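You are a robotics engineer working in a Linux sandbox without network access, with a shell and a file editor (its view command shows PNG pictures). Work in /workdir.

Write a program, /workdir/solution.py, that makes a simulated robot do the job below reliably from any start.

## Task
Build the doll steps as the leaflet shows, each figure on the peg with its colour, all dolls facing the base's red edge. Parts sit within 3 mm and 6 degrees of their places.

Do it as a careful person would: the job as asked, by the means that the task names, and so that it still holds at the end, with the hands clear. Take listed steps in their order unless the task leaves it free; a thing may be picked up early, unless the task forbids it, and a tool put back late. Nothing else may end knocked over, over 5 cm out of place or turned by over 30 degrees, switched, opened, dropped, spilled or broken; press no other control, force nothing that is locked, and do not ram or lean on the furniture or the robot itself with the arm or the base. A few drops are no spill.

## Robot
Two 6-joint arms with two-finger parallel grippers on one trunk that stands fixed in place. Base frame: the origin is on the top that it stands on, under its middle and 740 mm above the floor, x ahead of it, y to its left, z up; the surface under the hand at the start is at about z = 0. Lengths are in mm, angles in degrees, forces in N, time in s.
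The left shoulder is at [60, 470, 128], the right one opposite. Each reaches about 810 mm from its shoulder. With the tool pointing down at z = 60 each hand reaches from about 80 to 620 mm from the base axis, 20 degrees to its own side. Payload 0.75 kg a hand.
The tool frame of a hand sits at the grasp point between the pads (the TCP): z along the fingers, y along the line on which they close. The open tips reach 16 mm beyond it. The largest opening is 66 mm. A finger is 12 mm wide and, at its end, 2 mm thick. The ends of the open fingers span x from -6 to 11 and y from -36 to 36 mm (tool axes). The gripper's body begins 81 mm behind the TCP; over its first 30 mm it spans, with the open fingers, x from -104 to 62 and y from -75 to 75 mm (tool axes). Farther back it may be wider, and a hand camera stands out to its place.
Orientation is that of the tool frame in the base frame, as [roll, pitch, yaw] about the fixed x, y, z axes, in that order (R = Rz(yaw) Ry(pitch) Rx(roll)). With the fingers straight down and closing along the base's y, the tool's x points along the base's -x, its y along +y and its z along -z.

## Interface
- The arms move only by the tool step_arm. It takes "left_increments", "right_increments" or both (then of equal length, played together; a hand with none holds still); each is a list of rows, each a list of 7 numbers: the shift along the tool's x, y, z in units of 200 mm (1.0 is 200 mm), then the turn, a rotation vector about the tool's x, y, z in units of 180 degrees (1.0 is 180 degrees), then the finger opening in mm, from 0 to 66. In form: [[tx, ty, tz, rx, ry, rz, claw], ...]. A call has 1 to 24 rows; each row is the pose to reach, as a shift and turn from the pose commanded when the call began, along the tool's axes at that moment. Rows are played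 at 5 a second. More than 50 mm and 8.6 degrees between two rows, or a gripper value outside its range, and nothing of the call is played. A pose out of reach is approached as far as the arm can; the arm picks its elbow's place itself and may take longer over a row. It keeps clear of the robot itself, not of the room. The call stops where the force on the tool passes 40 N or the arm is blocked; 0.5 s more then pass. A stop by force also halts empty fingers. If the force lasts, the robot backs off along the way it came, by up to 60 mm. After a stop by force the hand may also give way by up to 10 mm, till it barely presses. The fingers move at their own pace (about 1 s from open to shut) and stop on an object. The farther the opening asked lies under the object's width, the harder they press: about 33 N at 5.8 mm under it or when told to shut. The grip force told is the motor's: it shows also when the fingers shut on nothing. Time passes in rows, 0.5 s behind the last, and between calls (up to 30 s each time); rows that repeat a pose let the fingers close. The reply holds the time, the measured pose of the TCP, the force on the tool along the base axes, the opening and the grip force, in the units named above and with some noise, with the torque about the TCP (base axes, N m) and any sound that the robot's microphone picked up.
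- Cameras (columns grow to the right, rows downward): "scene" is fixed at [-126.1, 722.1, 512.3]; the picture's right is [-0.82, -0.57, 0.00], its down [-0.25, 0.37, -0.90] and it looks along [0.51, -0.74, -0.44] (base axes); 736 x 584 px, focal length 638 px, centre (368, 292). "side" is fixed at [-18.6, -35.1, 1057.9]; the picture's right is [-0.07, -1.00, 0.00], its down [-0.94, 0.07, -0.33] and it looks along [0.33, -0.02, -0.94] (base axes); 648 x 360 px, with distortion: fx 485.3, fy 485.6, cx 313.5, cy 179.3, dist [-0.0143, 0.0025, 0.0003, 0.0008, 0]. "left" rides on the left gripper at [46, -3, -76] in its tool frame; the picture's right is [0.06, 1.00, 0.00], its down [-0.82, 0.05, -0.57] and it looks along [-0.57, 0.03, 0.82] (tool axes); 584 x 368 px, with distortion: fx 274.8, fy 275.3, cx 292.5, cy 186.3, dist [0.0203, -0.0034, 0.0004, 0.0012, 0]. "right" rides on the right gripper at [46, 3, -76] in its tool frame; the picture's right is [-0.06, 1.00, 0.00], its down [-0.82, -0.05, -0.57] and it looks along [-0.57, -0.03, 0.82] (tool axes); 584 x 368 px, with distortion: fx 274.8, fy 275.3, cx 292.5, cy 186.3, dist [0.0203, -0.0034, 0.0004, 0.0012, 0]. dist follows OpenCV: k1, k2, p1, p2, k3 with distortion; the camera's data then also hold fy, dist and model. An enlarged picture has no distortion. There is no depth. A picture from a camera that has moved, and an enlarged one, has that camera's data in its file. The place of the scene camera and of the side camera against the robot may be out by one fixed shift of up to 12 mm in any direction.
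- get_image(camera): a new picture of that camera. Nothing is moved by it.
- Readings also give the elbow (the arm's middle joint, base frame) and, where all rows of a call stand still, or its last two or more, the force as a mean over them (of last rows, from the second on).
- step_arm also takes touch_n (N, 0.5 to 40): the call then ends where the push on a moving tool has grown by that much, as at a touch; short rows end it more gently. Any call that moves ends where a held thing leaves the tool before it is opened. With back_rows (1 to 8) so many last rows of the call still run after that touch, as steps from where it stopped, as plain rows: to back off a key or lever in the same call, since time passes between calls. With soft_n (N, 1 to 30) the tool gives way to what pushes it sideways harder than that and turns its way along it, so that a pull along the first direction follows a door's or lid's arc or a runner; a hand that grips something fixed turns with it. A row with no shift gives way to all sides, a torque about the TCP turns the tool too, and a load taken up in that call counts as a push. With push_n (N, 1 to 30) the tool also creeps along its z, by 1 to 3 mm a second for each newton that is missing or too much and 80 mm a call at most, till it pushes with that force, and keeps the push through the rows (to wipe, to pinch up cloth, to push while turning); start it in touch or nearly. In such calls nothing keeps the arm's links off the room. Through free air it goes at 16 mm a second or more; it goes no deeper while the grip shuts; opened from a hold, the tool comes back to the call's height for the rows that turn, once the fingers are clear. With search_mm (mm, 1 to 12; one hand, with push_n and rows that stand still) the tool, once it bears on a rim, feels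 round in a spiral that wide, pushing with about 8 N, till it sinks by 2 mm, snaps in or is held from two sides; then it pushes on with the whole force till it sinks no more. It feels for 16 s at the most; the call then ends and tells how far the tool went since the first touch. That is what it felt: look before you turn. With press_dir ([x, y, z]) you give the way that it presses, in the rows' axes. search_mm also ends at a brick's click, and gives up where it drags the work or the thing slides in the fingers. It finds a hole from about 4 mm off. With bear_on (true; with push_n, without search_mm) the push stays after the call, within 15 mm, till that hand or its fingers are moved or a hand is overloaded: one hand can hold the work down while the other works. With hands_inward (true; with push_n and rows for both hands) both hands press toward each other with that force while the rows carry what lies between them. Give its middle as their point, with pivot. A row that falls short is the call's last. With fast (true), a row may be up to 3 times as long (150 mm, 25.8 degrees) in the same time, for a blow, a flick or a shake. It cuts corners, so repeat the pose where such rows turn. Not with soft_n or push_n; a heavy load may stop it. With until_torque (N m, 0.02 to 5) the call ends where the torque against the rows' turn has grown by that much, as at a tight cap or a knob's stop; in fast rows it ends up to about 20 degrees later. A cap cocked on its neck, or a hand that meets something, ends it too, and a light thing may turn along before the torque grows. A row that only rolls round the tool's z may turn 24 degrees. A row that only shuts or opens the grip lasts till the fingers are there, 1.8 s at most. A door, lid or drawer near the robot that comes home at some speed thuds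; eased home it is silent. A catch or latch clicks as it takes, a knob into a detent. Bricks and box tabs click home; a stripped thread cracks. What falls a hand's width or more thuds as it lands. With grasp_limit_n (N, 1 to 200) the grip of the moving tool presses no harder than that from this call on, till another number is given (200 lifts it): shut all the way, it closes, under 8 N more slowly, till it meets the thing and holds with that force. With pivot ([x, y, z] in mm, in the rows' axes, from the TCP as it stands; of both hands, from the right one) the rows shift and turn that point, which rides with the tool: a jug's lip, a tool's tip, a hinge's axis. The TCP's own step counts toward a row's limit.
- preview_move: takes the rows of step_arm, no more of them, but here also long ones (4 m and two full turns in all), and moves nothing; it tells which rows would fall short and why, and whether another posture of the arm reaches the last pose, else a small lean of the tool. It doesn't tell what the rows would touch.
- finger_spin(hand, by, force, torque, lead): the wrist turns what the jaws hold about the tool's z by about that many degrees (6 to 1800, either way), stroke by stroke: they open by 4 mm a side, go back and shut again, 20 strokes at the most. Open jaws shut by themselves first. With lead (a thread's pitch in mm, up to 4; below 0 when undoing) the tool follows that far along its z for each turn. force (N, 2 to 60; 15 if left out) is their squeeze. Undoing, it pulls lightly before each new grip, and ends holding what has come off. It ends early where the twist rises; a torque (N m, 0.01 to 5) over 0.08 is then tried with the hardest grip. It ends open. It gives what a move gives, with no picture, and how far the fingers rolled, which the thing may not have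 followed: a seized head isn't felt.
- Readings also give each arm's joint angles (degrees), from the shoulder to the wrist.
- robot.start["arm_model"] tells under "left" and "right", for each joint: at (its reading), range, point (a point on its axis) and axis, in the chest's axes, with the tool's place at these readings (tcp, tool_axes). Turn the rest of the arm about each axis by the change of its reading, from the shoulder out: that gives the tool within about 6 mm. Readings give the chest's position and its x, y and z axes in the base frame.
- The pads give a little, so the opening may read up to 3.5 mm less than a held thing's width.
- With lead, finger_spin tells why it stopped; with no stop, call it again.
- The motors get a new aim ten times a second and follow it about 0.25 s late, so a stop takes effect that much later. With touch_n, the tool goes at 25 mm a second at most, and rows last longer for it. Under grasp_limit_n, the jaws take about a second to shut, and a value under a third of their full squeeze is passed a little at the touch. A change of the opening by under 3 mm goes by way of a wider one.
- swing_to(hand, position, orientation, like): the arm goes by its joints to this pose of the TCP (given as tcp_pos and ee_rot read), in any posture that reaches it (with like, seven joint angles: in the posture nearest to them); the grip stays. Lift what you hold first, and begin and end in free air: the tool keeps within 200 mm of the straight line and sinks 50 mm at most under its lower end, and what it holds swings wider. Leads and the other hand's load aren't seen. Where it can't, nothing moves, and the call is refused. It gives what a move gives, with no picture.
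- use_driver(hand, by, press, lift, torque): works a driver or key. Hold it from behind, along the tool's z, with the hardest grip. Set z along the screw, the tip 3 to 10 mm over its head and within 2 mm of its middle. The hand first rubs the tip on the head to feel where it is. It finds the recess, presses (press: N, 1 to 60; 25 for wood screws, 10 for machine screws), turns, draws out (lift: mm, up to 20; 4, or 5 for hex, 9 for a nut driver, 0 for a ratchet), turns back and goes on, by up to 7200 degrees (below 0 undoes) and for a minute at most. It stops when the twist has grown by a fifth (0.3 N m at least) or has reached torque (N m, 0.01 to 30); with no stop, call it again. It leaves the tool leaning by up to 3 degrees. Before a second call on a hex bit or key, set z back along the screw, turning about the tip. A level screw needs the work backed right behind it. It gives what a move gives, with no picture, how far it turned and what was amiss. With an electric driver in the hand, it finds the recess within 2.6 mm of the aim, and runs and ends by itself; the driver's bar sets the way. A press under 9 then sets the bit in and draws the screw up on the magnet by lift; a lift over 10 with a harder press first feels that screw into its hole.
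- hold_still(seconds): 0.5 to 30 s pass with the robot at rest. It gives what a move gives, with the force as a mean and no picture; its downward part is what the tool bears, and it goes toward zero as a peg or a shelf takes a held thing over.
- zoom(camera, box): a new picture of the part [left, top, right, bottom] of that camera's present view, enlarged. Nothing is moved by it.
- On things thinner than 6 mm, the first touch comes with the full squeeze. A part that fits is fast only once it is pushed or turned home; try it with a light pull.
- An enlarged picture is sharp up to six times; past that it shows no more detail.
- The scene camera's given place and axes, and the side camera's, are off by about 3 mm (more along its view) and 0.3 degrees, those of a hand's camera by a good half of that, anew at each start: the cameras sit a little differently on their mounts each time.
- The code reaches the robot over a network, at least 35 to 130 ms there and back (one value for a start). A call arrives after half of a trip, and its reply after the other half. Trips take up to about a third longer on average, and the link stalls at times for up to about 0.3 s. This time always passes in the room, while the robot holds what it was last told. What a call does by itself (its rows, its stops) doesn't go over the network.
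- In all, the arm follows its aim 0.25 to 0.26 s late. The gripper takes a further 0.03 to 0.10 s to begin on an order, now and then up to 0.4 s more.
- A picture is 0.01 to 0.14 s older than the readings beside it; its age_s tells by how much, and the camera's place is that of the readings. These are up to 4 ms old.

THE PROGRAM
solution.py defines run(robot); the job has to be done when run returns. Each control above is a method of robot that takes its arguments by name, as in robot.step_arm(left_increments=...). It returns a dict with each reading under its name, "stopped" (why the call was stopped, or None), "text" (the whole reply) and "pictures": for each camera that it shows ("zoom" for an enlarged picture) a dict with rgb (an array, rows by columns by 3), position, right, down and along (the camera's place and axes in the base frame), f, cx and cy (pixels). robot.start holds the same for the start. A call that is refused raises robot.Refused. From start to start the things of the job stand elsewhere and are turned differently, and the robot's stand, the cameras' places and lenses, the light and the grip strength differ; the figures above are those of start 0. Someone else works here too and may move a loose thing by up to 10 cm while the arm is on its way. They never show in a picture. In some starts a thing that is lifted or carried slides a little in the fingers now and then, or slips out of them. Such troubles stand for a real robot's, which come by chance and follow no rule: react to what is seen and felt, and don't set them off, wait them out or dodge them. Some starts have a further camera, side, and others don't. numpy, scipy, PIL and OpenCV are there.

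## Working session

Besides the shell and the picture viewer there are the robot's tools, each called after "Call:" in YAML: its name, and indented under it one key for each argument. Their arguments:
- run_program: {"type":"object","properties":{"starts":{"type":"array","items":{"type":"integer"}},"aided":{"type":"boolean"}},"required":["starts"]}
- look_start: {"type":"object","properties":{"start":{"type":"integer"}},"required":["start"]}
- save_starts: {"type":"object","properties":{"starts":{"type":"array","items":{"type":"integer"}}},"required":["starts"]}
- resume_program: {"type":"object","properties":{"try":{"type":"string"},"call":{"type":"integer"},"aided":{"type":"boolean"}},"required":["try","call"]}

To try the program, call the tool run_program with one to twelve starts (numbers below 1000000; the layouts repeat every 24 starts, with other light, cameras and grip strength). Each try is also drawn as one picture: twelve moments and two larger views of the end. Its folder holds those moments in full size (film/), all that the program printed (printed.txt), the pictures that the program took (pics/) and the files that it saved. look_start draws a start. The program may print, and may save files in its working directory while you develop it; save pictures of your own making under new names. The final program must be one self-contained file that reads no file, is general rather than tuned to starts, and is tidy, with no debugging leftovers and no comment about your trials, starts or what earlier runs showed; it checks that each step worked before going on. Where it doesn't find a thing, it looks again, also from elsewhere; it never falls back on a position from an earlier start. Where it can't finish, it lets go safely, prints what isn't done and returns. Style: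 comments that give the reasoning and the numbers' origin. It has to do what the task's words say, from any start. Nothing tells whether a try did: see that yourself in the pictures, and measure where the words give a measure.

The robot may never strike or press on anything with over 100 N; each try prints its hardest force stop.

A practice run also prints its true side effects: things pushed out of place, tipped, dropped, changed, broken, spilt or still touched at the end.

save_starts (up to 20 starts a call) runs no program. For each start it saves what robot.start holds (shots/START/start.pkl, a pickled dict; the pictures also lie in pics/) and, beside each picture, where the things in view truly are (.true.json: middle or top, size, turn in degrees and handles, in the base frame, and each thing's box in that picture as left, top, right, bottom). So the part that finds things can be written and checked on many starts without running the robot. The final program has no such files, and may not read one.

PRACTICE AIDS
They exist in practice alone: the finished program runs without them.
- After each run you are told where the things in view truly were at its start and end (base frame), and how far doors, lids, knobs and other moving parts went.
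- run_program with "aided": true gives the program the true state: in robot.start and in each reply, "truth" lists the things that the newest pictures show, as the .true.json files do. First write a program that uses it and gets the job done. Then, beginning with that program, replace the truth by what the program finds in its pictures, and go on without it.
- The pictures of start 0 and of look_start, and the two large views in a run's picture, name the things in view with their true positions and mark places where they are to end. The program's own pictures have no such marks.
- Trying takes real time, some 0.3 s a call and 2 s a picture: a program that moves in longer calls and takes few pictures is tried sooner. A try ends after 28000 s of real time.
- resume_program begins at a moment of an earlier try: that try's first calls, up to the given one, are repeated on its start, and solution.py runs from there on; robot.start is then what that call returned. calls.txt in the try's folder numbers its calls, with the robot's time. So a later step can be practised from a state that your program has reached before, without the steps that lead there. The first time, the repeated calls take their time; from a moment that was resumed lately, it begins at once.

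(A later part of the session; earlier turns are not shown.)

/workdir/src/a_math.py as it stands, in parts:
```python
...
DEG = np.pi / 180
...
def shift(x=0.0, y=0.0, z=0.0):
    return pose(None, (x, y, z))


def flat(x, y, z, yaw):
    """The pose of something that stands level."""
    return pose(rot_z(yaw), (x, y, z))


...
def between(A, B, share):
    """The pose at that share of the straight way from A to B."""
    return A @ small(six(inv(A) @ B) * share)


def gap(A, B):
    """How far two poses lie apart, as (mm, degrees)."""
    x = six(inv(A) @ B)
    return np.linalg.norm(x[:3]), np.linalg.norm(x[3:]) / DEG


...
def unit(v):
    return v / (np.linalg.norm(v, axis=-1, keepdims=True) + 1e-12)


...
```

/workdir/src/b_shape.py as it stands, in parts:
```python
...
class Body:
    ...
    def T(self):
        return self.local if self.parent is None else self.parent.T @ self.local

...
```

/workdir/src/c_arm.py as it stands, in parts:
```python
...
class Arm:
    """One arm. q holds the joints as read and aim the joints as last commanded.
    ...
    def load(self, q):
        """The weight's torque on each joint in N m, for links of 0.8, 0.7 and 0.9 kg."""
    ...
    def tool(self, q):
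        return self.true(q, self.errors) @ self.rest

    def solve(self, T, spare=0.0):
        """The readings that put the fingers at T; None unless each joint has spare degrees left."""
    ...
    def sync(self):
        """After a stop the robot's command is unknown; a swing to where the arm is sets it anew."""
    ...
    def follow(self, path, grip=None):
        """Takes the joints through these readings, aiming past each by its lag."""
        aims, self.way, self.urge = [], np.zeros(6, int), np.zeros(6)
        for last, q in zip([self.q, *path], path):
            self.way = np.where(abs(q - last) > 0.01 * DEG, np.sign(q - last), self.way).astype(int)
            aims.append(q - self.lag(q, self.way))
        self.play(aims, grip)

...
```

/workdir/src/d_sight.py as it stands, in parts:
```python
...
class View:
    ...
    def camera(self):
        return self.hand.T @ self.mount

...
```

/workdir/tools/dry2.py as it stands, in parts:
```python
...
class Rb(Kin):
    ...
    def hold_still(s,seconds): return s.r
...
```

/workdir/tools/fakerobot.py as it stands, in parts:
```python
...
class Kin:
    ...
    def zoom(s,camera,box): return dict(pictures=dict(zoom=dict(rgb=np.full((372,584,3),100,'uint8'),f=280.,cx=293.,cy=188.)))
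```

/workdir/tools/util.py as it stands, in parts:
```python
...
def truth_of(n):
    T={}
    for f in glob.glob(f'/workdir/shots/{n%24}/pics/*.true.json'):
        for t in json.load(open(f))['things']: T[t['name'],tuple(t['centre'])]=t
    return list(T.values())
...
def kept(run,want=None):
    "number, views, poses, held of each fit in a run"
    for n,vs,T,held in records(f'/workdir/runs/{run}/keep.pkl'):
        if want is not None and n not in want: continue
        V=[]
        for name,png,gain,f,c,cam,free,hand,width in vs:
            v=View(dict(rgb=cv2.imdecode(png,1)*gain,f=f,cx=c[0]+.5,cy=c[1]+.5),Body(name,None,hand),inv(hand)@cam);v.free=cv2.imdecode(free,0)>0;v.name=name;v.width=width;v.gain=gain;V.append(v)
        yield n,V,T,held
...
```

```bash
cd /workdir/tools; python3 - <<'E'
from util import *
for n in range(24):
    for t in truth_of(n):
        if 'doll' in t['name'] or 'pot' in t['name']:
            c=np.array(t['centre']);r=np.linalg.norm(c[:2]-[60,-470])
            if r<175: print(n,t['name'],c,round(r),round(np.arctan2(c[1]+470,c[0]-60)/DEG),t['foot_top_z'],t.get('size'))
E
```

```text
0 red doll [ 187. -462.   35.] 127 4 [0.0, 69.0] [30.0, 30.0, 69.0]
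1 toy water pot [ 214. -467.   30.] 154 1 [0.0, 60.0] [34.0, 33.0, 60.0]
4 black doll [ 210. -411.   35.] 161 21 [0.0, 69.0] [30.0, 30.0, 69.0]
5 yellow doll [ 139. -359.   30.] 136 55 [0.0, 60.0] [30.0, 30.0, 59.0]
5 blue doll [ 227. -471.   30.] 167 0 [0.0, 60.0] [30.0, 30.0, 59.0]
7 pink doll [ 131. -316.   30.] 170 65 [0.0, 60.0] [30.0, 30.0, 59.0]
7 toy water pot [ 203. -451.   30.] 144 8 [0.0, 60.0] [34.0, 33.0, 60.0]
9 pink doll [ 198. -476.   30.] 138 -2 [0.0, 60.0] [30.0, 30.0, 59.0]
12 pink doll [ 203. -444.   48.] 145 10 [18.0, 78.0] [30.0, 30.0, 59.0]
13 black doll [ 148. -350.   35.] 149 54 [0.0, 69.0] [30.0, 30.0, 69.0]
14 orange doll [ 135. -317.   30.] 170 64 [0.0, 60.0] [30.0, 30.0, 59.0]
16 green doll [ 131. -330.   30.] 157 63 [0.0, 60.0] [30.0, 30.0, 59.0]
16 toy water pot [ 168. -355.   13.] 158 47 [-16.0, 43.0] [34.0, 33.0, 60.0]
17 red doll [ 156. -439.   51.] 101 18 [17.0, 86.0] [30.0, 30.0, 69.0]
18 yellow doll [ 216. -468.   12.] 156 1 [-13.0, 37.0] [30.0, 30.0, 59.0]
19 purple doll [ 145. -325.   30.] 168 60 [0.0, 60.0] [30.0, 30.0, 59.0]
20 red doll [ 137. -424.   50.] 90 31 [16.0, 85.0] [30.0, 30.0, 69.0]
20 black doll [ 155. -364.   35.] 142 48 [0.0, 69.0] [30.0, 30.0, 69.0]
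21 white doll [ 168. -336.   21.] 172 51 [-5.0, 48.0] [30.0, 30.0, 59.0]
21 green doll [ 200. -439.   30.] 143 12 [0.0, 60.0] [30.0, 30.0, 59.0]
22 green doll [ 143. -370.   30.] 130 50 [0.0, 60.0] [30.0, 30.0, 59.0]
23 yellow doll [ 180. -360.   30.] 163 43 [0.0, 60.0] [30.0, 30.0, 59.0]
23 green doll [ 225. -466.   30.] 165 1 [0.0, 60.0] [30.0, 30.0, 59.0]
```

```bash
cd /workdir; cat src/c_arm.py; cat tools/exp_drop.py | head -40; head -5 runs/025_start92/calls.txt; wc -l runs/025_start92/calls.txt
```

```text
from b_shape import *

# --------------------------------------------------------------------------------------
# The arms. Link lengths and joint ranges are those of robot.start["arm_model"]; the
# ranges are drawn in by a few degrees, so that the soft joints never lean on a stop.
# --------------------------------------------------------------------------------------
UPPER, BEND, FORE, HAND = np.hypot(300, 59.55), np.arctan2(59.55, 300), 300.0, 199.7
LOWEST = np.array([-170, -100, 22, -170, 12, -170]) * DEG
HIGHEST = np.array([170, 67, 165, 170, 123, 170]) * DEG
OPEN = 66.0
# What may be wrong between the readings and the camera: six joint zeros, the camera's
# seat, the joints' give under their load (per N m), and the seat of the whole arm.
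ARM_SPREAD = np.r_[np.full(6, 3 * DEG), spread(0.4, 0.2), np.array([0, 0.3, 0.5, 1, 1, 1]) * DEG,
                   spread(1.5, 0.2)]
# How far each joint comes to rest from its aim, by friction and sag, and how much more per N m of
# its load: after it has turned toward lower angles, and after it has turned toward higher ones.
LAG = np.array([[[0.11, 0.35, 0.3, 0.16, 0.21, 0.14], [0, 0.205, 0.17, 0.6, 0.3, 0]],
                [[-0.16, -0.15, 0, -0.1, -0.14, -0.19], [0, 0.055, 0, 0.6, 0.3, 0]]]) * DEG
# A joint that rests farther from its aim than this is blocked; the wrist is the softest.
GIVE = np.array([3, 3, 3, 4.5, 4.5, 6]) * DEG
# The hand as balls (x, y, z, radius) in the tool frame; a finger's y counts from its pad.
FINGER = np.array([(x, r, z, r) for z, r, xs in (
    (14.5, 1.5, (-2, 3, 8)), (8, 2.7, (-3.5, 3, 9.5)), (-1, 4.5, (-4.5, 3, 10.5)), (-13, 6.7, (-6, 12)),
    (-27, 9.5, (-8.5, 14.5)), (-45, 12.5, (-12, 18)), (-65, 12.5, (-9, 15))) for x in xs])
PALM = np.array([(x, y, -91, 17) for x in (-9, 19) for y in (-61, -37, -12, 12, 37, 61)]
                + [(50, 0, -86, 17)] + [(x, 0, -124, 29) for x in (-40, -65, -91)]
                + [(0, 0, z, 42) for z in (-135, -170, -205)], float)
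# T is the tool's pose in the part's frame; width is what the shut fingers should read, and they
# come down opened to opening. A round part is first thought of as turned by spin about its axis.
Grasp = namedtuple("Grasp", "cost T width opening spin", defaults=[0.0])


class Trouble(Exception):
    """A step did not go as planned; the caller looks again and tries anew."""


class NoWay(Trouble):
    """A move could not be planned, so it was not made."""


def read_pose(reply, name):
    turn = Rotation.from_euler("xyz", reply[name + "_ee_rot"], degrees=True)
    return pose(turn.as_matrix(), reply[name + "_tcp_pos"])


def hand_balls(width):
    finger = FINGER + [0, width / 2, 0, 0]
    return np.vstack([finger, finger * [1, -1, 1, 1], PALM])


@cache
def guard_shape():
    """Where the robot's own guard stops a hand, as preview_move tells it: by the trunk and the arms' feet."""
    s = Shape().box(BLACK, (-200, 10), (-300, 300), (0, 1000))
    for y in (-470, 470):
        s.disc(BLACK, 66, y, 0, 85, 109).disc(BLACK, 66, y, 85, 113, 63)
    return s.done()


class Arm:
    """One arm. q holds the joints as read and aim the joints as last commanded.

    hand is the tool frame as a Body: where the readings put it once the arm's errors are
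    allowed for, corrected by rest, what the latest picture showed beyond that.
    """

    def __init__(self, robot, name):
        self.robot, self.name = robot, name
        self.shoulder = np.array([60, 470.0 if name == "left" else -470.0, 128])
        self.errors, self.rest = np.zeros(len(ARM_SPREAD)), np.eye(4)
        self.way, self.urge = np.zeros(6, int), np.zeros(6)
        self.hand, self.grip = Body(name, None, np.eye(4)), OPEN
        self.held, self.held_width = None, 0.0
        self.take(robot.start)
        self.aim = self.q

    @property
    def grasp(self):
        """How the hand really holds its part, as last measured."""
        return Grasp(0, inv(self.held.local), self.held_width, self.held_width + 12)

    def take(self, reply):
        self.reading = read_pose(reply, self.name)
        self.q = self.joints(self.reading)
        self.width = reply[self.name + "_grip_width"]
        TRACE("force", setattr(self, "force", np.array(reply[self.name + "_contact_force"])))
        self.hand.local = self.tool(self.q)
        return reply

    def links(self, q):
        """The frames of the upper arm at the shoulder, the forearm at the elbow, and the tool."""
        waist = rot_z(q[0])
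        upper = pose(waist @ rot_y(q[1] + BEND), self.shoulder)
        fore = pose(waist @ rot_y(q[1] + q[2]), self.shoulder + UPPER * upper[:3, 2])
        R = fore[:3, :3] @ rot_z(q[3]) @ rot_y(q[4]) @ rot_z(q[5])
        return upper, fore, pose(R, fore[:3, 3] + FORE * fore[:3, 2] + HAND * R[:, 2])

    def joints(self, T):
        """The joints that read as this pose, elbow up; out of reach, the arm is stretched."""
        w = T[:3, 3] - HAND * T[:3, 2] - self.shoulder
        bend = np.arccos(np.clip((w @ w - UPPER ** 2 - FORE ** 2) / (2 * UPPER * FORE), -1, 1))
        lean = np.arctan2(np.hypot(w[0], w[1]), w[2]) - np.arctan2(FORE * np.sin(bend), UPPER + FORE * np.cos(bend))
        waist = np.arctan2(w[1], w[0])
        M = (rot_z(waist) @ rot_y(lean + bend)).T @ T[:3, :3]
        return np.array([waist, lean - BEND, bend + BEND, np.arctan2(M[1, 2], M[0, 2]),
                         np.arccos(np.clip(M[2, 2], -1, 1)), np.arctan2(M[2, 1], -M[2, 0])])

    def load(self, q):
        """The weight's torque on each joint in N m, for links of 0.8, 0.7 and 0.9 kg."""
        upper, fore, tool = self.links(q)
        elbow, wrist = fore[:3, 3], tool[:3, 3] - HAND * tool[:3, 2]
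        hand = 0.9 * (tool[:3, :3] @ [-8, 0, 75.0])
        at_elbow = hand + 1.25 * (wrist - elbow)
        at_shoulder = at_elbow + 2.0 * (elbow - self.shoulder)
        pitch = fore[:3, :3] @ rot_z(q[3])[:, 1]
        pairs = ((upper[:, 1], at_shoulder), (fore[:, 1], at_elbow), (fore[:, 2], hand), (pitch, hand),
                 (tool[:, 2], hand))
        return 9.81e-3 * np.array([0] + [axis[1] * m[0] - axis[0] * m[1] for axis, m in pairs])

    def lag(self, q, way=0):
        """Reading less aim, for joints that last turned down (-1), up (1) or are left alone (0)."""
        down, up = LAG[:, 0] + LAG[:, 1] * self.load(q)
        return (down + up) / 2 + way * (up - down) / 2

    def seat(self, errors):
        return shift(*self.shoulder) @ small(errors[18:24]) @ shift(*-self.shoulder)

    def true(self, q, errors):
        """Where the fingers are at these readings, if the arm has these errors."""
        return self.seat(errors) @ self.links(q + errors[:6] + errors[12:18] * self.load(q))[2]

    def tool(self, q):
        return self.true(q, self.errors) @ self.rest

    def solve(self, T, spare=0.0):
        """The readings that put the fingers at T; None unless each joint has spare degrees left."""
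        e = self.errors
        real = self.joints(inv(self.seat(e)) @ T @ inv(self.rest))
        q = real - e[:6]
        if np.any(q < LOWEST - 0.1) or np.any(q > HIGHEST + 0.1) or real[2] < BEND + 5 * DEG:
            return None
        for _ in range(2):
            q = real - e[:6] - e[12:18] * self.load(q)
        return q if np.all((q > LOWEST + spare * DEG) & (q < HIGHEST - spare * DEG)) else None

    def balls(self, q, width):
        """Balls (x, y, z, radius) round the hand, the forearm and the upper arm."""
        upper, fore, _ = self.links(q + self.errors[:6])
        hand = hand_balls(width)
        along = np.array([[0, 0, z] for z in (50, 100, 150, 200, 250, 300)])
        links = np.vstack([apply(fore, along - [0, 0, 50]), apply(upper, along[2:])])
        return np.vstack([np.c_[apply(self.tool(q), hand[:, :3]), hand[:, 3]], np.c_[links, np.full(10, 37)]])

    def leeway(self, q, width):
        """The hand's room from the guard, which goes by the readings."""
        hand = hand_balls(width)
        return np.min(guard_shape().distance(apply(self.links(q)[2], hand[:, :3])) - hand[:, 3])

    def rows(self, aims):
        """Joint aims as rows of poses, each relative to the present command, if the robot can play them.

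        Its guard would cut a move short without a word, and all later rows would then be off.
        """
        origin = inv(self.links(self.aim)[2])
        rows = [[*(six(origin @ self.links(q)[2]) / np.repeat([200, np.pi], 3)).tolist(), self.grip] for q in aims]
        rows = {self.name + "_increments": rows}
        text = self.robot.preview_move(**rows)["text"] if np.any(np.not_equal(aims, self.aim)) else ""
        if "fall short" in text:
            TRACE("veto", self.name, self.aim / DEG, aims[-1] / DEG, text)
            raise NoWay(f"the {self.name} arm is not allowed there")
        return rows

    def play(self, aims, grip=None):
        """Takes the command through these joint aims, in calls of 24 rows at the most."""
        self.grip = self.grip if grip is None else float(np.clip(grip, 0, OPEN))
        steps = []
        for a, b in zip([self.aim, *aims], aims):
            # A row may move 50 mm and turn 8.6 degrees.
            mm, degrees = gap(self.links(a)[2], self.links(b)[2])
            steps += list(np.linspace(a, b, int(max(mm / 46, degrees / 8)) + 2)[1:])
        for first in range(0, len(steps), 24):
            part = steps[first:first + 24]
            try:
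                reply = self.take(self.robot.step_arm(**self.rows(part)))
            except self.robot.Refused as refusal:
                raise Trouble(f"a move of the {self.name} arm was refused: {refusal}") from None
            self.aim = part[-1]
            TRACE("play", self, part, reply)
            if reply["stopped"] or np.any(abs(self.q - self.aim - self.lag(self.q)) > GIVE):
                self.sync()
                raise Trouble(f"the {self.name} arm {reply['stopped'] or 'fell short of its aim'}")

    def sync(self):
        """After a stop the robot's command is unknown; a swing to where the arm is sets it anew."""
        self.aim = self.q - self.lag(self.q)
        T = self.links(self.aim)[2]
        try:
            self.take(self.robot.swing_to(
                hand=self.name, position=T[:3, 3].tolist(),
                orientation=Rotation.from_matrix(T[:3, :3]).as_euler("xyz", degrees=True).tolist()))
        except self.robot.Refused as refusal:
            print(f"The {self.name} arm goes on from its readings: {refusal}")

    def follow(self, path, grip=None):
        """Takes the joints through these readings, aiming past each by its lag."""
        aims, self.way, self.urge = [], np.zeros(6, int), np.zeros(6)
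        for last, q in zip([self.q, *path], path):
            self.way = np.where(abs(q - last) > 0.01 * DEG, np.sign(q - last), self.way).astype(int)
            aims.append(q - self.lag(q, self.way))
        self.play(aims, grip)

    def nudge(self, goal, slack):
        """One small correction toward these readings.

        A joint within its slack is aimed at the middle of its friction, so that it sticks.
        One that has not followed the last aim is urged harder.
        """
        off = goal - self.q
        way = (np.sign(off) * (abs(off) > slack)).astype(int)
        self.urge = np.clip(self.urge + 0.6 * off, -DEG, DEG) * (way == self.way) * abs(way)
        self.way = way
        self.play([np.where(way, goal, self.q) - self.lag(goal, way) + self.urge])

# ---- experiment: let each large part fall once on its way, to practise the recovery
dev.LIMIT[1]=40
def _experiment():
    insert,build,options=Job.insert,Job.build,Job.options
    def ins(s,arm,seat):
        part=arm.held
        if not hasattr(s,'xr'):
            s.xr=np.random.default_rng(int(abs(s.robot.start['left_tcp_pos'][0])*10+abs(s.robot.start['right_tcp_pos'][1])*1000));s.dropped=set();s.peg=s.xr.uniform()<0.5
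        if part.figure or part in s.dropped or s.xr.uniform()>DROP[part.kind]: s.dropped.add(part);return insert(s,arm,seat)
        s.dropped.add(part);follow=arm.follow
        def f(path,grip=None):
            del arm.follow
            k=int(len(path)*s.xr.uniform(0.15,0.75))+1
            follow(path[:k]);print('DROP',part.name,k,len(path),part.middle.round());TRACE('DROP',part.name,part.middle)
            arm.grip=arm.held_width+14
            try: follow(path[k:k+3])
            except Trouble: pass
            arm.play([arm.aim],0);arm.play([arm.aim])
            raise Trouble('it was dropped for practice')
        arm.follow=f
        return insert(s,arm,seat)
    def opt(s,part,ignore=()):
        o=options(s,part,ignore)
        if part.kind=='tread' and part in getattr(s,'dropped',()) and s.peg and part.upright:
            s.n_peg=getattr(s,'n_peg',{});s.n_peg[part]=s.n_peg.get(part,0)+1
            if s.n_peg[part]==1: return [x for x in o if x[1].width==7] or o
        return o
    def bld(s):
        for arm in s.arms: arm.sync()
        s.take_stock();s.clear_figures()
        if not s.persist(s.base,s.set_base): return
        for part in s.racked:
            ok=s.persist(part,s.assemble);print('RESULT',part.name,ok)
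            if not ok: break
        s.places={p:s.places[p] for p in s.racked}
    Job.insert,Job.options,Job.build=ins,opt,bld
DROP={'side':0.5,'tread':0.7,'arch':1}
_experiment()
1 0.8 s swing_to
2 1.6 s swing_to
3 1.6 s preview_move
4 3.6 s step_arm
5 3.7 s preview_move
1710 runs/025_start92/calls.txt
```

```bash
cd /workdir; cat src/i_hands.py; cat tools/build.py
```

```text
from g_bench import *

# A part goes depth mm down into its joint, once its marks are within across mm of their places.
# The other hand's camera sees that best when it looks along watch (degrees from the part's x).
Joint = namedtuple("Joint", "depth marks across watch")
JOINTS = {"side": Joint(BASE_TOP - GROOVE_FLOOR, np.array([(0, -81, 0), (0, 81, 0)]), 0.5, None),
          "tread": Joint(12, np.array([(-SIDE_X, PEG_Y, 0), (SIDE_X, PEG_Y, 0)]), 0.7, 90),
          "arch": Joint(7.5, np.array([(-SIDE_X, 0, -7.5), (SIDE_X, 0, -7.5)]), 0.6, 90),
          "doll": Joint(8, np.zeros((1, 3)), 0.6, 0), "pot": Joint(8, np.zeros((1, 3)), 0.6, 0)}
# A side has half a millimetre of play each way and no taper. It enters with its front end dipped, 2 mm short
# of the groove's end, and is slid up to that before it is levelled; its rear end is 6 mm higher till then.
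DIPPED = shift(0, 2, 3) @ pose(rot_x(2.1 * DEG))
# The hand comes in from, and goes back by, so many mm along its fingers.
BACK = shift(0, 0, -55)
# A part is lifted so many mm straight up, which clears the racks, the pegs and the tray's rim.
LIFT = 35.0


class Part(Body):
    """A piece of the kit. kind is base, side, tread, arch, doll or pot."""

    def __init__(self, name, kind, shape):
        super().__init__(name, shape, np.eye(4))
        self.kind, self.seated, self.figure = kind, False, kind in ("doll", "pot")
        self.yaw_doubt, self.taken_from, self.astray = np.pi * (kind == "doll"), None, False
        # The share of its edge points that a picture has to bear out; black hair hides some.
        self.share = 0.45 if self.figure else 0.6

    @property
    def upright(self):
        return self.T[2, 2] > np.cos(20 * DEG)

    @property
    def middle(self):
        return apply(self.T, self.shape.centre)

    def corners(self, margin=0.0):
        return apply(self.T, list(product(*zip(self.shape.lo - margin, self.shape.hi + margin))))

    def spin(self, angle):
        self.local = self.local @ flat(0, 0, 0, angle)


class Hands(Bench):
    """Looking at, taking and setting down single parts."""

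    def usual_doubt(self, part):
        if part.parent in (a.hand for a in self.arms):
            if part.kind == "base":
                return part.doubt(shift(*part.parent.T[:3, 3]), (2, 2, 1), (0.5, 0.5, 4))
            return part.doubt(part.parent.T, (1.5, 0.7, 1.5), (1.5, 2, 1))
        if part.seated and not part.figure:
            # The joints have half a millimetre of play, in which the upright parts can lean.
            return part.doubt(part.T, (0.3, 0.3, 0.2), (0.6 * (part.kind == "arch"), 0.6 * (part.kind == "side"), 0.1))
        if not part.upright:
            return part.level_doubt(2.5, 4, 1.5, 3)
        return part.level_doubt(2.5, 0) if part.figure else part.level_doubt(1.5, 0.7)

    def measure(self, views, doubts=None):
        """Fits the large parts in view, and those that have a doubt given (None for the usual one)."""
        parts = [b for b in self.things if isinstance(b, Part) and not b.figure]
        free = {b: self.usual_doubt(b) for b in parts if any(in_sight(v, b) for v in views)}
        free.update({b: self.usual_doubt(b) if d is None else d for b, d in (doubts or {}).items()})
        result = self.eyes.locate(views, free, [self.tray, *free], self.things)
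        TRACE("fit", views, result)
        return result

    def retrace(self, views, part):
        """A held part may have slid along the pads, mostly down, or turned round the line on which they close,
        or come to lie flat against them."""
        hand, start = part.parent.T, part.local
        tries = [(3, start)]
        for change in [*(shift(*drop * hand[2, :3] * [-1, 0, -1]) for drop in (0, -8, 10, 20, 30)),
                       *(pose(rot_y(turn * DEG)) for turn in (-20, 20, -40, 40)),
                       *(pose(rot_x(turn * DEG)) for turn in (-13, 13))]:
            part.local = change @ start
            for mm, degrees in (((5, 1, 5), (4, 12, 3)), (1, 2)):
                result = fit(views, {part: part.doubt(hand, mm, degrees)}, [part], self.things)
            tries.append((result.seen[part] * (result.support[part] - 0.35), part.local))
        part.local = max(tries, key=lambda t: t[0])[1]

    def confirm(self, views, part, doubt=None):
        """Measures the part, which has to be about where it is thought to be."""
        held = any(part is a.held for a in self.arms)
        result = self.measure(views, {part: doubt})
        if not result.shows(part, part.share):
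            if held and part.kind != "base":
                self.retrace(views, part)
            else:
                self.measure(views, {part: 3 * self.usual_doubt(part)})
            result = self.measure(views, {part: None})
        # A held part may show only edge-on; while the fingers have not shut, it is still between them.
        if not held and not result.shows(part, part.share):
            raise Trouble(f"the {part.name} is not where it was")
        return result

    def read_face(self, arm, doll):
        """Measures a doll and its heading in an enlarged picture."""
        view = self.eyes.snap(arm, doll.corners(6))
        self.confirm([view], doll)
        if doll.kind == "doll":
            turn, doubt = facing(doll, view, [b for b in self.things if b is not doll])
            # A look at the back of the head does not replace a good one at the face that agrees with it.
            if doubt <= doll.yaw_doubt or abs(turn) > 2 * doubt + doll.yaw_doubt:
                doll.spin(turn)
                doll.yaw_doubt = doubt

    def pick(self, arm, part, grasp, rise=0.0):
        """Grips the part, with a look from above it and another from between the fingers.

        The way down, and up again by rise mm, is first put to the robot's guard, lest the hand be caught below.
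        """
        cameras = [a for a in self.arms if a is arm or a.held is part]
        arm.sync()
        self.make_room(arm, part.T @ grasp.T)
        self.travel(arm, part.T @ grasp.T @ BACK, grasp.opening)
        self.confirm([self.eyes.snap(a) for a in cameras], part)
        T = part.T @ grasp.T
        arm.rows([q - arm.lag(q) for q in self.course(arm, [shift(0, 0, -2) @ T, shift(0, 0, rise) @ T], 12)])
        self.line(arm, T @ shift(0, 0, -22), step=10, within=2.0)
        self.line(arm, part.T @ grasp.T, step=8)
        # Someone may have moved the part while the hand came down.
        self.confirm([self.eyes.snap(a) for a in cameras], part)
        self.settle(arm, part.T @ grasp.T, np.zeros((1, 3)), 1.2, 1.5)
        TRACE("at grasp", six(inv(part.T @ grasp.T) @ arm.hand.T) / spread(1, 1))
        arm.play([arm.aim], 0)
        arm.play([arm.aim])
        TRACE("width", arm.width)
        if not -4.5 < arm.width - grasp.width < 4.5:
            raise Trouble(f"the fingers missed the {part.name}")
        # Shutting centres the part between the pads.
        aside = apply(inv(arm.hand.T) @ part.T, grasp.T[:3, 3])[1]
        part.put(shift(*-aside * arm.hand.T[:3, 1]) @ part.T, arm.hand)
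        arm.held, arm.held_width, part.seated = part, arm.width, False

    def way_out(self, figure):
        """A step aside, mostly none, from which a figure rises without catching under a tread."""
        column = np.vstack([apply(shift(0, 0, z) @ figure.T, figure.shape.points[::5]) for z in (10, 16, 22, 28, LIFT)])
        steps = [shift(r * np.cos(a), r * np.sin(a)) for r in (6, 10, 14) for a in np.arange(8) * np.pi / 4]

        def room(step):
            return self.room_for(np.c_[apply(step, column), np.zeros(len(column))], [figure]).min()

        return next((s for s in steps if room(s) > 1.5), shift()) if room(shift()) < -1 else shift()

    def lift(self, arm):
        part = arm.held
        T = (self.way_out(part) if part.figure else shift()) @ arm.hand.T
        self.line(arm, shift(0, 0, 4) @ T, shift(0, 0, 14) @ T, shift(0, 0, LIFT) @ T, step=6)
        self.confirm([self.eyes.snap(arm)], part, part.doubt(arm.hand.T, (2, 1, 2), (3, 3, 1)))
        if part.kind == "doll":
            part.yaw_doubt += 2 * DEG
            self.read_face(arm, part)

    def release(self, arm, parent):
        """Opens by 6 mm a side, which keeps the fingers off the neighbours, and backs off."""
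        part, arm.held = arm.held, None
        part.put(part.T, parent)
        arm.play([arm.aim], arm.held_width + 12)
        self.line(arm, arm.hand.T @ shift(0, 0, -20), arm.hand.T @ BACK, step=10)

    def set_down(self, arm, T):
        """Stands or lays the held part on open ground at the pose T."""
        part = arm.held
        self.make_room(arm, T @ inv(part.local))
        self.travel(arm, shift(0, 0, 30) @ T @ inv(part.local))
        self.confirm([self.eyes.snap(arm)], part)
        self.line(arm, shift(0, 0, 7) @ T @ inv(part.local), step=8, within=2.0)
        # The soft joints take up the last millimetre, so the part is down before it is let go.
        self.line(arm, shift(0, 0, -1) @ T @ inv(part.local), step=2.5)
        self.release(arm, self.tray)
        part.put(shift(*(part.T - T)[:2, 3]) @ T, self.tray)
        self.confirm([self.eyes.snap(arm)], part)

    def insert(self, arm, seat):
        """Lowers the held part into its joint, with both cameras on it. seat() is where it belongs."""
        part, watcher = arm.held, self.other(arm)
        depth, marks, across, watch = JOINTS[part.kind]
        entry = DIPPED if part.kind == "side" else np.eye(4)

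        def hand(height, offset=None):
            return shift(0, 0, height) @ seat() @ (entry if offset is None else offset) @ inv(part.local)

        def miss(offset):
            """How far the marks are beside, and each of them above, their places."""
            off = apply(part.T, marks) - apply(seat() @ offset, marks)
            return np.linalg.norm(off[:, :2], axis=1).max(), off[:, 2]

        def sight():
            points = np.vstack([apply(seat(), marks), apply(part.T, marks)])
            points = np.vstack([points + np.array(d) for d in product((-22, 22), (-22, 22), (-5, 25))])
            result = self.confirm([self.eyes.snap(arm), self.eyes.snap(watcher, points)], part)
            TRACE("err", part.name, six(inv(seat()) @ part.T) / spread(1, 1))
            if not result.shows(part, 0.35):
                raise Trouble(f"the {part.name} does not show as it should")
            if result.found < 0.45:
                raise Trouble(f"the place for the {part.name} has changed")

        # A tread comes down a little in front of its place, clear of the next step's riser.
        self.make_room(arm, hand(0))
        self.travel(arm, shift(*seat()[:3, 1] * (-8 if part.kind == "tread" else 0)) @ hand(depth + 25))
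        rims = np.vstack([apply(seat(), marks) + [0, 0, depth + z] for z in (0, 10)])
        try:
            self.face(watcher, rims, (170, 210, 260, 320), (20, 35, 50, 62), ignore=[part],
                      prefer=None if watch is None else lambda h: abs(wrap(h - yaw_of(seat()) - watch * DEG)))
        except NoWay:
            print(f"The {part.name} goes in with one camera on it.")
        sight()
        for _ in range(5):
            if self.reach(arm, [hand(depth)], arm.width, [part]) < -2:
                raise NoWay(f"the {part.name} sits too crooked in the fingers")
            self.line(arm, hand(depth + 14), hand(depth + 8), step=6)
            for _ in range(3):
                sight()
                before = arm.q
                self.settle(arm, hand(depth), apply(part.local, marks), across, 1.5, hover=6.5)
                if arm.q is before:
                    break
            beside, above = miss(entry)
            if beside < 3:
                # The shoulder alone takes the part past the rim; from there the joint guides it.
                lever = np.linalg.norm((arm.hand.T[:3, 3] - arm.shoulder)[:2])
                drop = (above.max() - depth + 3) / lever
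                arm.follow([arm.q + np.eye(6)[1] * drop * share for share in (0.25, 0.5, 0.7, 0.85, 1)])
                TRACE("entered", six(inv(seat()) @ part.T) / spread(1, 1), arm.force)
                slide = [hand(depth - 3, shift(0, -4, 0) @ entry)] if part.kind == "side" else []
                self.line(arm, *slide, hand(-1, np.eye(4)), step=2.5)
                sight()
                beside, above = miss(np.eye(4))
                if beside < 4 and above.max() < 0.5 * depth:
                    return
                TRACE("BLOCKED")
                # What made it miss may do so again, so the next try aims a little to the other side.
                x, y, *_, yaw = -0.3 * np.clip(six(inv(seat()) @ part.T), -spread(1.2, 0.7), spread(1.2, 0.7))
                entry = flat(x, y, 0, yaw) @ entry
                self.line(arm, shift(0, 0, 12) @ arm.hand.T, step=5)
            else:
                TRACE("ADRIFT", beside)
                arm.sync()
        raise Trouble(f"the {part.name} does not go in")
"build.py [dev]: joins src/*.py into solution.py"
import sys,glob,re,ast
dev='dev' in sys.argv
DOC=open('/workdir/src/_doc.txt').read()
out=[]
for f in sorted(glob.glob('/workdir/src/[a-z]_*.py')):
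    s=open(f).read()
    s=re.sub(r'^from [a-z]_\w+ import \*\n','',s,flags=re.M)
    if not dev:
        drop=set()
        for n in ast.walk(ast.parse(s)):
            if isinstance(n,ast.Expr) and 'TRACE' in (getattr(n.value,'id',None),getattr(getattr(n.value,'func',None),'id',None)):
                drop|=set(range(n.lineno-1,n.end_lineno))
        s=''.join(l for i,l in enumerate(s.splitlines(True)) if i not in drop and not l.startswith('import sys; TRACE'))
    out.append(s.strip('\n')+'\n')
s='\n\n'.join(out)
if dev: s="import sys\nsys.path[:0]=['/workdir/tools','/workdir/src']\nimport dev\n"+s+"\nrun=dev.wrap_run(run)\n"
else:
    s=DOC+s
    assert 'TRACE' not in s
compile(s,'solution.py','exec')
open('/workdir/solution.py','w').write(s)
print(len(s.splitlines()),'lines; long:',sum(len(l)>120 for l in s.splitlines()))
```

```bash
cd /workdir/tools; python3 - <<'E'
from util import *
(_,V,T,held),=kept('025_start92',{139})
print(V[0].camera[:3,3], T['second side'][:3,3])
for f in sorted(glob.glob('/workdir/runs/025_start92/pics/*.json')):
    d=json.load(open(f))
    if np.linalg.norm(np.array(d['position'])-V[0].camera[:3,3])<25: print(f,d['position'])
E
```

```text
[ 160.22 -440.01  199.41] [ 218.3  -428.58   91.99]
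/workdir/runs/025_start92/pics/707_zoom.json [159.7, -443.2, 198.8]
/workdir/runs/025_start92/pics/712_zoom.json [162.7, -442.1, 177.6]
/workdir/runs/025_start92/pics/801_zoom.json [160.5, -442.8, 198.5]
/workdir/runs/025_start92/pics/806_zoom.json [161.5, -442.4, 176.3]
```

```bash
cd /workdir; cp solution.py /tmp/dev_prev.py; cat > solution.py <<'E'
import sys;sys.path[:0]=['/workdir/tools','/workdir/src']
from util import *
def run(robot):
    a=Arm(robot,'right') if 'right_tcp_pos' in robot.start else None
    if a is None:
        r=robot.hold_still(seconds=0.5)
        class R:
            start=r
            def __getattr__(s,k): return getattr(robot,k)
        a=Arm(R(),'right')
    a.grip=0.0
    a.sync()
    T0=a.tool(a.q);C=np.array([60,-470,0.])
    def go(T,step=8):
        A=a.tool(a.q);n=int(max(np.divide(gap(A,T),(step,step/4))))+1
        p=[a.solve(between(A,T,(k+1)/n)) for k in range(n)];a.follow(p+[p[-1]])
    def tell(tag):
        r=robot.get_image(camera='right')
        for t in r.get('truth',{}).get('things',[]) if isinstance(r.get('truth'),dict) else r.get('truth',[]):
            if t['name']=='stepped side' and t['centre'][1]<-300 or t['name']=='red doll':
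                c=np.array(t['centre']);y=t['yaw']*DEG;e=c[:2]+81*np.array([np.sin(y),-np.cos(y)])-C[:2]
                print(tag,t['name'],c,t['yaw'],t['foot_top_z'],'end',e,round(np.linalg.norm(e),1),'tcp',a.tool(a.q)[:3,3],a.force)
    tell('hover')
    way=unit((T0[:3,3]-C)*[1,1,0])
    for az in (0,-25):
        R=shift(*C)@flat(0,0,0,az*DEG)@shift(*-C)
        for dz in (-12,-40,-66):
            try:
                go(R@shift(*way*22)@shift(0,0,0)@T0);go(R@shift(*way*22)@shift(0,0,dz)@T0)
                for s in range(18,-14,-3):
                    go(R@shift(*way*s)@shift(0,0,dz)@T0,3)
                    f=a.force@R[:3,:3]@way
                    print('   ',s,np.round(f,1),np.round((a.tool(a.q)[:3,3]-(R@T0)[:3,3])@R[:3,:3]@way,1))
                    if f>7: break
                tell((az,dz,s))
            except Trouble as e: print(e);tell((az,dz,'x'))
            go(R@shift(*way*22)@shift(0,0,dz)@T0);go(R@shift(*way*22)@T0)
E
cat src/a_math.py | head -30
```

```text
from collections import namedtuple
from contextlib import suppress
from copy import copy
from functools import cache, cached_property, partial
from itertools import product

import cv2
import numpy as np
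from scipy.linalg import block_diag
from scipy.ndimage import (distance_transform_edt, gaussian_filter, gaussian_filter1d, map_coordinates,
                           minimum_filter)
from scipy.optimize import least_squares
from scipy.spatial.distance import cdist
from scipy.spatial.transform import Rotation

cv2.setNumThreads(1)
import sys; TRACE = lambda *a: sys.modules["dev"].trace(*a) if "dev" in sys.modules else None

# --------------------------------------------------------------------------------------
# Poses: 4 x 4 matrices, lengths in mm, angles in radians (DEG converts).
# --------------------------------------------------------------------------------------
DEG = np.pi / 180


def rot_x(a):
    c, s = np.cos(a), np.sin(a)
    return np.array([[1.0, 0, 0], [0, c, -s], [0, s, c]])


def rot_y(a):
```

Call:
resume_program:
  try: "025_start92"
  call: 707
  aided: true

```text
start 92: the program crashed; ended at 633 s after 35 calls; force stops 0; side effects: doll side1 is still touched; picture: runs/026_start92/film.png
truly, at the start (base frame, mm): grooved base middle [270.0, -6.0, 28.0], turned 168.0 degrees; stepped side middle [430.0, -194.0, 78.0], turned -89.0 degrees; stepped side middle [430.0, -249.0, 78.0], turned -89.0 degrees; green tread middle [398.0, 286.0, 35.0], turned -89.0 degrees; yellow doll middle [149.0, -240.0, 12.0], turned -80.0 degrees; blue doll middle [374.0, -307.0, 48.0], turned 26.0 degrees; pink doll middle [385.0, -434.0, 48.0], turned 126.0 degrees; white doll middle [510.0, -100.0, 48.0], turned -99.0 degrees; yellow tread middle [230.0, 284.0, 35.0], turned -89.0 degrees; purple doll middle [143.0, -286.0, 30.0], turned -128.0 degrees; green doll middle [289.0, -360.0, 48.0], turned 98.0 degrees; orange doll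 middle [451.0, -130.0, 48.0], turned 59.0 degrees; red tread middle [314.0, 285.0, 35.0], turned -89.0 degrees; red doll middle [137.0, -424.0, 50.0], turned -28.0 degrees; toy water pot middle [222.0, -374.0, 48.0], turned 41.0 degrees; black doll middle [155.0, -364.0, 35.0], turned -84.0 degrees
truly, at the end (base frame, mm): grooved base middle [320.0, -2.0, 28.0], turned -31.0 degrees; stepped side middle [224.0, 56.0, 89.0], turned -31.0 degrees; stepped side middle [441.0, -29.0, 98.0], turned -31.0 degrees; green tread middle [398.0, 286.0, 35.0], turned -89.0 degrees; yellow doll middle [149.0, -240.0, 12.0], turned -80.0 degrees; blue doll middle [374.0, -307.0, 48.0], turned 26.0 degrees; pink doll middle [385.0, -433.0, 48.0], turned 126.0 degrees; white doll middle [133.0, -147.0, 30.0], turned -12.0 degrees; yellow tread middle [230.0, 284.0, 35.0], turned -89.0 degrees; purple doll middle [354.0, -224.0, 48.0], turned -50.0 degrees; green doll middle [457.0, -481.0, 30.0], turned -92.0 degrees; orange doll middle [267.0, -225.0, 48.0], turned -20.0 degrees; red tread middle [314.0, 285.0, 35.0], turned -89.0 degrees; red doll middle [137.0, -423.0, 50.0], turned -27.0 degrees; toy water pot middle [223.0, -147.0, 48.0], turned -77.0 degrees; black doll middle [381.0, -526.0, 35.0], turned -105.0 degrees
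hover red doll [ 137. -423.   50.] -27.0 [14.0, 86.0] end [ 40.23 -25.17] 47.5 tcp [423.7 -47.6 102. ] [ 1.5  1.7 -0.9]
    18 7.2 17.6
(0, -12, 18) red doll [ 137. -423.   50.] -27.0 [14.0, 86.0] end [ 40.23 -25.17] 47.5 tcp [434.9 -34.   91. ] [4.4 5.7 0.3]
    18 4.2 30.1
    15 10.4 28.3
(0, -40, 15) red doll [ 137. -423.   50.] -27.0 [14.0, 86.0] end [ 40.23 -25.17] 47.5 tcp [441.8 -25.9  90.4] [ 7.6  7.2 16.4]
the right arm fell short of its aim
(0, -66, 'x') red doll [ 137. -423.   50.] -27.0 [14.0, 86.0] end [ 40.23 -25.17] 47.5 tcp [447.6 -18.8  90. ] [ 0.7  0.  -0.5]
Traceback (most recent call last):
  File "solution.py", line 37, in run
    go(R@shift(*way*22)@shift(0,0,dz)@T0);go(R@shift(*way*22)@T0)
    ~~^^^^^^^^^^^^^^^^^^^^^^^^^^^^^^^^^^^
  File "solution.py", line 16, in go
    p=[a.solve(between(A,T,(k+1)/n)) for k in range(n)];a.follow(p+[p[-1]])
                                                        ~~~~~~~~^^^^^^^^^^^
  File "/workdir/src/c_arm.py", line 210, in follow
    self.play(aims, grip)
    ~~~~~~~~~^^^^^^^^^^^^
  File "/workdir/src/c_arm.py", line 191, in play
    raise Trouble(f"the {self.name} arm {reply['stopped'] or 'fell short of its aim'}")
c_arm.Trouble: the right arm fell short of its aim
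```

```bash
cd /workdir; python3 - <<'E'
import glob,os
L=[l.split() for l in open('runs/025_start92/calls.txt')]
Z=[int(l[0]) for l in L if l[3] in('zoom','get_image')]
P=sorted({int(os.path.basename(f).split('_')[0]) for f in glob.glob('runs/025_start92/pics/*.json')}-{0})
print(len(Z),len(P),Z[:5],P[:5]);k=P.index(707);print(Z[k],L[Z[k]-3:Z[k]+4])
E
```

```text
433 433 [7, 10, 13, 18, 21] [8, 11, 15, 21, 24]
664 [['662', '574.9', 's', 'preview_move'], ['663', '578.5', 's', 'step_arm'], ['664', '578.5', 's', 'zoom'], ['665', '578.6', 's', 'preview_move'], ['666', '579.6', 's', 'step_arm'], ['667', '579.6', 's', 'preview_move'], ['668', '581.4', 's', 'step_arm']]
```

Call:
resume_program:
  try: "025_start92"
  call: 664
  aided: true

```text
start 92: the program ran to its end; ended at 666 s after 129 calls; force stops 1, the hardest at 40 N; side effects: doll side1 is still touched; picture: runs/027_start92/film.png
truly, at the start (base frame, mm): grooved base middle [270.0, -6.0, 28.0], turned 168.0 degrees; stepped side middle [430.0, -194.0, 78.0], turned -89.0 degrees; stepped side middle [430.0, -249.0, 78.0], turned -89.0 degrees; green tread middle [398.0, 286.0, 35.0], turned -89.0 degrees; yellow doll middle [149.0, -240.0, 12.0], turned -80.0 degrees; blue doll middle [374.0, -307.0, 48.0], turned 26.0 degrees; pink doll middle [385.0, -434.0, 48.0], turned 126.0 degrees; white doll middle [510.0, -100.0, 48.0], turned -99.0 degrees; yellow tread middle [230.0, 284.0, 35.0], turned -89.0 degrees; purple doll middle [143.0, -286.0, 30.0], turned -128.0 degrees; green doll middle [289.0, -360.0, 48.0], turned 98.0 degrees; orange doll middle [451.0, -130.0, 48.0], turned 59.0 degrees; red tread middle [314.0, 285.0, 35.0], turned -89.0 degrees;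 red doll middle [137.0, -424.0, 50.0], turned -28.0 degrees; toy water pot middle [222.0, -374.0, 48.0], turned 41.0 degrees; black doll middle [155.0, -364.0, 35.0], turned -84.0 degrees
truly, at the end (base frame, mm): grooved base middle [320.0, -2.0, 28.0], turned -31.0 degrees; stepped side middle [224.0, 56.0, 89.0], turned -31.0 degrees; stepped side middle [251.0, -510.0, 156.0], turned -101.0 degrees; green tread middle [398.0, 286.0, 35.0], turned -89.0 degrees; yellow doll middle [149.0, -240.0, 12.0], turned -80.0 degrees; blue doll middle [374.0, -307.0, 48.0], turned 26.0 degrees; pink doll middle [385.0, -434.0, 48.0], turned 126.0 degrees; white doll middle [133.0, -147.0, 30.0], turned -12.0 degrees; yellow tread middle [230.0, 284.0, 35.0], turned -89.0 degrees; purple doll middle [354.0, -224.0, 48.0], turned -50.0 degrees; green doll middle [457.0, -481.0, 30.0], turned -92.0 degrees; orange doll middle [267.0, -225.0, 48.0], turned -20.0 degrees; red tread middle [314.0, 285.0, 35.0], turned -89.0 degrees; red doll middle [137.0, -423.0, 50.0], turned -27.0 degrees; toy water pot middle [223.0, -147.0, 48.0], turned -77.0 degrees; black doll middle [381.0, -526.0, 35.0], turned -105.0 degrees
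nd [75.41 18.4 ] 77.6 tcp [ 229.8 -429.7  144.7] [ 0.2 -0.8 -0.9]
hover red doll [ 137. -423.   50.] -27.0 [14.0, 86.0] end [ 40.23 -25.17] 47.5 tcp [ 229.8 -429.7  144.7] [ 0.2 -0.8 -0.9]
    18 3.1 18.0
    15 3.6 15.8
    12 4.6 13.6
    9 4.7 10.2
    6 5.7 7.9
    3 5.3 4.9
    0 5.0 2.1
    -3 7.1 -0.3
(0, -12, -3) stepped side [ 213. -428.  141.] -84.0 [81.0, 201.0] end [72.44 33.53] 79.8 tcp [ 228.8 -426.9  135.2] [5.9 6.1 3.5]
(0, -12, -3) red doll [ 137. -423.   50.] -27.0 [14.0, 86.0] end [ 40.23 -25.17] 47.5 tcp [ 228.8 -426.9  135.2] [5.9 6.1 3.5]
    18 6.2 20.2
    15 6.2 17.4
    12 6.5 14.6
    9 6.3 12.0
    6 4.6 9.8
    3 6.3 6.7
    0 6.9 3.9
    -3 7.3 1.5
(0, -40, -3) stepped side [ 224. -430.  120.] -75.0 [34.0, 206.0] end [85.76 19.04] 87.8 tcp [ 231.3 -429.5  109.7] [7.2 1.3 4.3]
(0, -40, -3) red doll [ 137. -423.   50.] -27.0 [14.0, 86.0] end [ 40.23 -25.17] 47.5 tcp [ 231.3 -429.5  109.7] [7.2 1.3 4.3]
the right arm stopped in row 10 (right hand): the force on the tool passed its limit at 40 N (the readings are from after the stop); the commanded pose is now the measured one
(0, -66, 'x') stepped side [ 254. -423.  105.] -76.0 [18.0, 193.0] end [115.41  27.4 ] 118.6 tcp [ 260.5 -422.2   94.6] [-0.3 -0.3 -0.4]
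(0, -66, 'x') red doll [ 137. -423.   50.] -27.0 [14.0, 86.0] end [ 40.23 -25.17] 47.5 tcp [ 260.5 -422.2   94.6] [-0.3 -0.3 -0.4]
    18 3.0 18.0
    15 2.9 14.6
    12 2.0 11.5
    9 1.8 8.7
    6 2.9 6.9
    3 3.5 3.5
    0 2.7 0.4
    -3 2.2 -3.0
    -6 2.0 -6.5
    -9 1.5 -8.7
    -12 2.0 -12.1
(-25, -12, -12) stepped side [ 214. -502.  144.] -101.0 [53.0, 234.0] end [ 74.49 -16.54] 76.3 tcp [ 219.1 -502.7  132.8] [2.1 0.3 0.3]
(-25, -12, -12) red doll [ 137. -423.   50.] -27.0 [14.0, 86.0] end [ 40.23 -25.17] 47.5 tcp [ 219.1 -502.7  132.8] [2.1 0.3 0.3]
    18 3.4 17.9
    15 3.1 14.8
    12 3.2 12.1
    9 2.9 9.7
    6 3.8 6.6
    3 4.6 4.3
    0 6.8 2.5
    -3 7.0 0.3
(-25, -40, -3) stepped side [ 225. -504.  120.] -101.0 [31.0, 209.0] end [ 85.49 -18.54] 87.5 tcp [ 231.3 -504.8  108.9] [ 7.1 -0.3  3.9]
(-25, -40, -3) red doll [ 137. -423.   50.] -27.0 [14.0, 86.0] end [ 40.23 -25.17] 47.5 tcp [ 231.3 -504.8  108.9] [ 7.1 -0.3  3.9]
    18 8.7 21.8
(-25, -66, 18) stepped side [ 250. -509.   95.] -101.0 [-1.0, 191.0] end [110.49 -23.54] 113.0 tcp [ 252.4 -509.2   83.6] [ 8.5 -1.7  3.6]
(-25, -66, 18) red doll [ 137. -423.   50.] -27.0 [14.0, 86.0] end [ 40.23 -25.17] 47.5 tcp [ 252.4 -509.2   83.6] [ 8.5 -1.7  3.6]
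```

```bash
cd /workdir; cat > solution.py <<'E'
import sys;sys.path[:0]=['/workdir/tools','/workdir/src']
from util import *
def run(robot):
    r=robot.hold_still(seconds=0.5)
    class R:
        start=r
        def __getattr__(s,k): return getattr(robot,k)
    a=Arm(R(),'right')
    a.grip=0.0
    a.sync()
    T0=a.tool(a.q);C=np.array([60,-470,0.])
    def go(T,step=8):
        A=a.tool(a.q);n=int(max(np.divide(gap(A,T),(step,step/4))))+1
        p=[a.solve(between(A,T,(k+1)/n)) for k in range(n)];a.follow(p+[p[-1]])
    log=open('log.txt','w')
    def tell(tag):
        r=robot.get_image(camera='right')
        for t in r.get('truth',{}).get('things',[]) if isinstance(r.get('truth'),dict) else r.get('truth',[]):
            if t['name']=='stepped side' and t['centre'][0]**2+(t['centre'][1]+470)**2<330**2:
                c=np.array(t['centre']);y=t['yaw']*DEG;e=c[:2]+81*np.array([np.sin(y),-np.cos(y)])-C[:2]
                print(tag,c,t['yaw'],t['foot_top_z'],'end',e.round(),round(np.linalg.norm(e),1),'f',a.force,file=log,flush=True)
                return t['yaw'],np.diff(t['foot_top_z'])[0]
    tell('hover')
    way=unit((T0[:3,3]-C)*[1,1,0])
    for az,dz in ((0,-20),(-25,-20),(35,-20),(-25,-45),(0,-45),(35,-45)):
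        R=shift(*C)@flat(0,0,0,az*DEG)@shift(*-C)
        try:
            go(R@shift(*way*44)@shift(0,0,6)@T0);go(R@shift(*way*44)@shift(0,0,dz)@T0)
            y0,h0=tell((az,dz,44))
            for s in range(38,-14,-4):
                go(R@shift(*way*s)@shift(0,0,dz)@T0,3)
                y,h=tell((az,dz,s))
                if abs(y-y0)>2 or abs(h-h0)>3 or a.force@R[:3,:3]@way>6.5: break
            robot.zoom(camera='scene',box=[520,60,736,240])
        except Trouble as e: print(e,file=log);tell((az,dz,'x'))
        go(R@shift(*way*44)@shift(0,0,dz)@T0);go(R@shift(*way*44)@shift(0,0,6)@T0)
E
```

```text
(no output)
```

Call:
resume_program:
  try: "025_start92"
  call: 664
  aided: true

```text
start 92: the program ran to its end; ended at 665 s after 127 calls; force stops 0; side effects: doll side1 is still touched; picture: runs/028_start92/film.png
truly, at the start (base frame, mm): grooved base middle [270.0, -6.0, 28.0], turned 168.0 degrees; stepped side middle [430.0, -194.0, 78.0], turned -89.0 degrees; stepped side middle [430.0, -249.0, 78.0], turned -89.0 degrees; green tread middle [398.0, 286.0, 35.0], turned -89.0 degrees; yellow doll middle [149.0, -240.0, 12.0], turned -80.0 degrees; blue doll middle [374.0, -307.0, 48.0], turned 26.0 degrees; pink doll middle [385.0, -434.0, 48.0], turned 126.0 degrees; white doll middle [510.0, -100.0, 48.0], turned -99.0 degrees; yellow tread middle [230.0, 284.0, 35.0], turned -89.0 degrees; purple doll middle [143.0, -286.0, 30.0], turned -128.0 degrees; green doll middle [289.0, -360.0, 48.0], turned 98.0 degrees; orange doll middle [451.0, -130.0, 48.0], turned 59.0 degrees; red tread middle [314.0, 285.0, 35.0], turned -89.0 degrees; red doll middle [137.0, -424.0, 50.0], turned -28.0 degrees; toy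 water pot middle [222.0, -374.0, 48.0], turned 41.0 degrees; black doll middle [155.0, -364.0, 35.0], turned -84.0 degrees
truly, at the end (base frame, mm): grooved base middle [320.0, -2.0, 28.0], turned -31.0 degrees; stepped side middle [224.0, 56.0, 89.0], turned -31.0 degrees; stepped side middle [192.0, -317.0, 156.0], turned -41.0 degrees; green tread middle [398.0, 286.0, 35.0], turned -89.0 degrees; yellow doll middle [149.0, -240.0, 12.0], turned -80.0 degrees; blue doll middle [374.0, -307.0, 48.0], turned 26.0 degrees; pink doll middle [385.0, -434.0, 48.0], turned 126.0 degrees; white doll middle [133.0, -147.0, 30.0], turned -12.0 degrees; yellow tread middle [230.0, 284.0, 35.0], turned -89.0 degrees; purple doll middle [354.0, -224.0, 48.0], turned -50.0 degrees; green doll middle [457.0, -481.0, 30.0], turned -92.0 degrees; orange doll middle [267.0, -225.0, 48.0], turned -20.0 degrees; red tread middle [314.0, 285.0, 35.0], turned -89.0 degrees; red doll middle [137.0, -423.0, 50.0], turned -27.0 degrees; toy water pot middle [222.0, -147.0, 48.0], turned -77.0 degrees; black doll middle [381.0, -526.0, 35.0], turned -105.0 degrees
```

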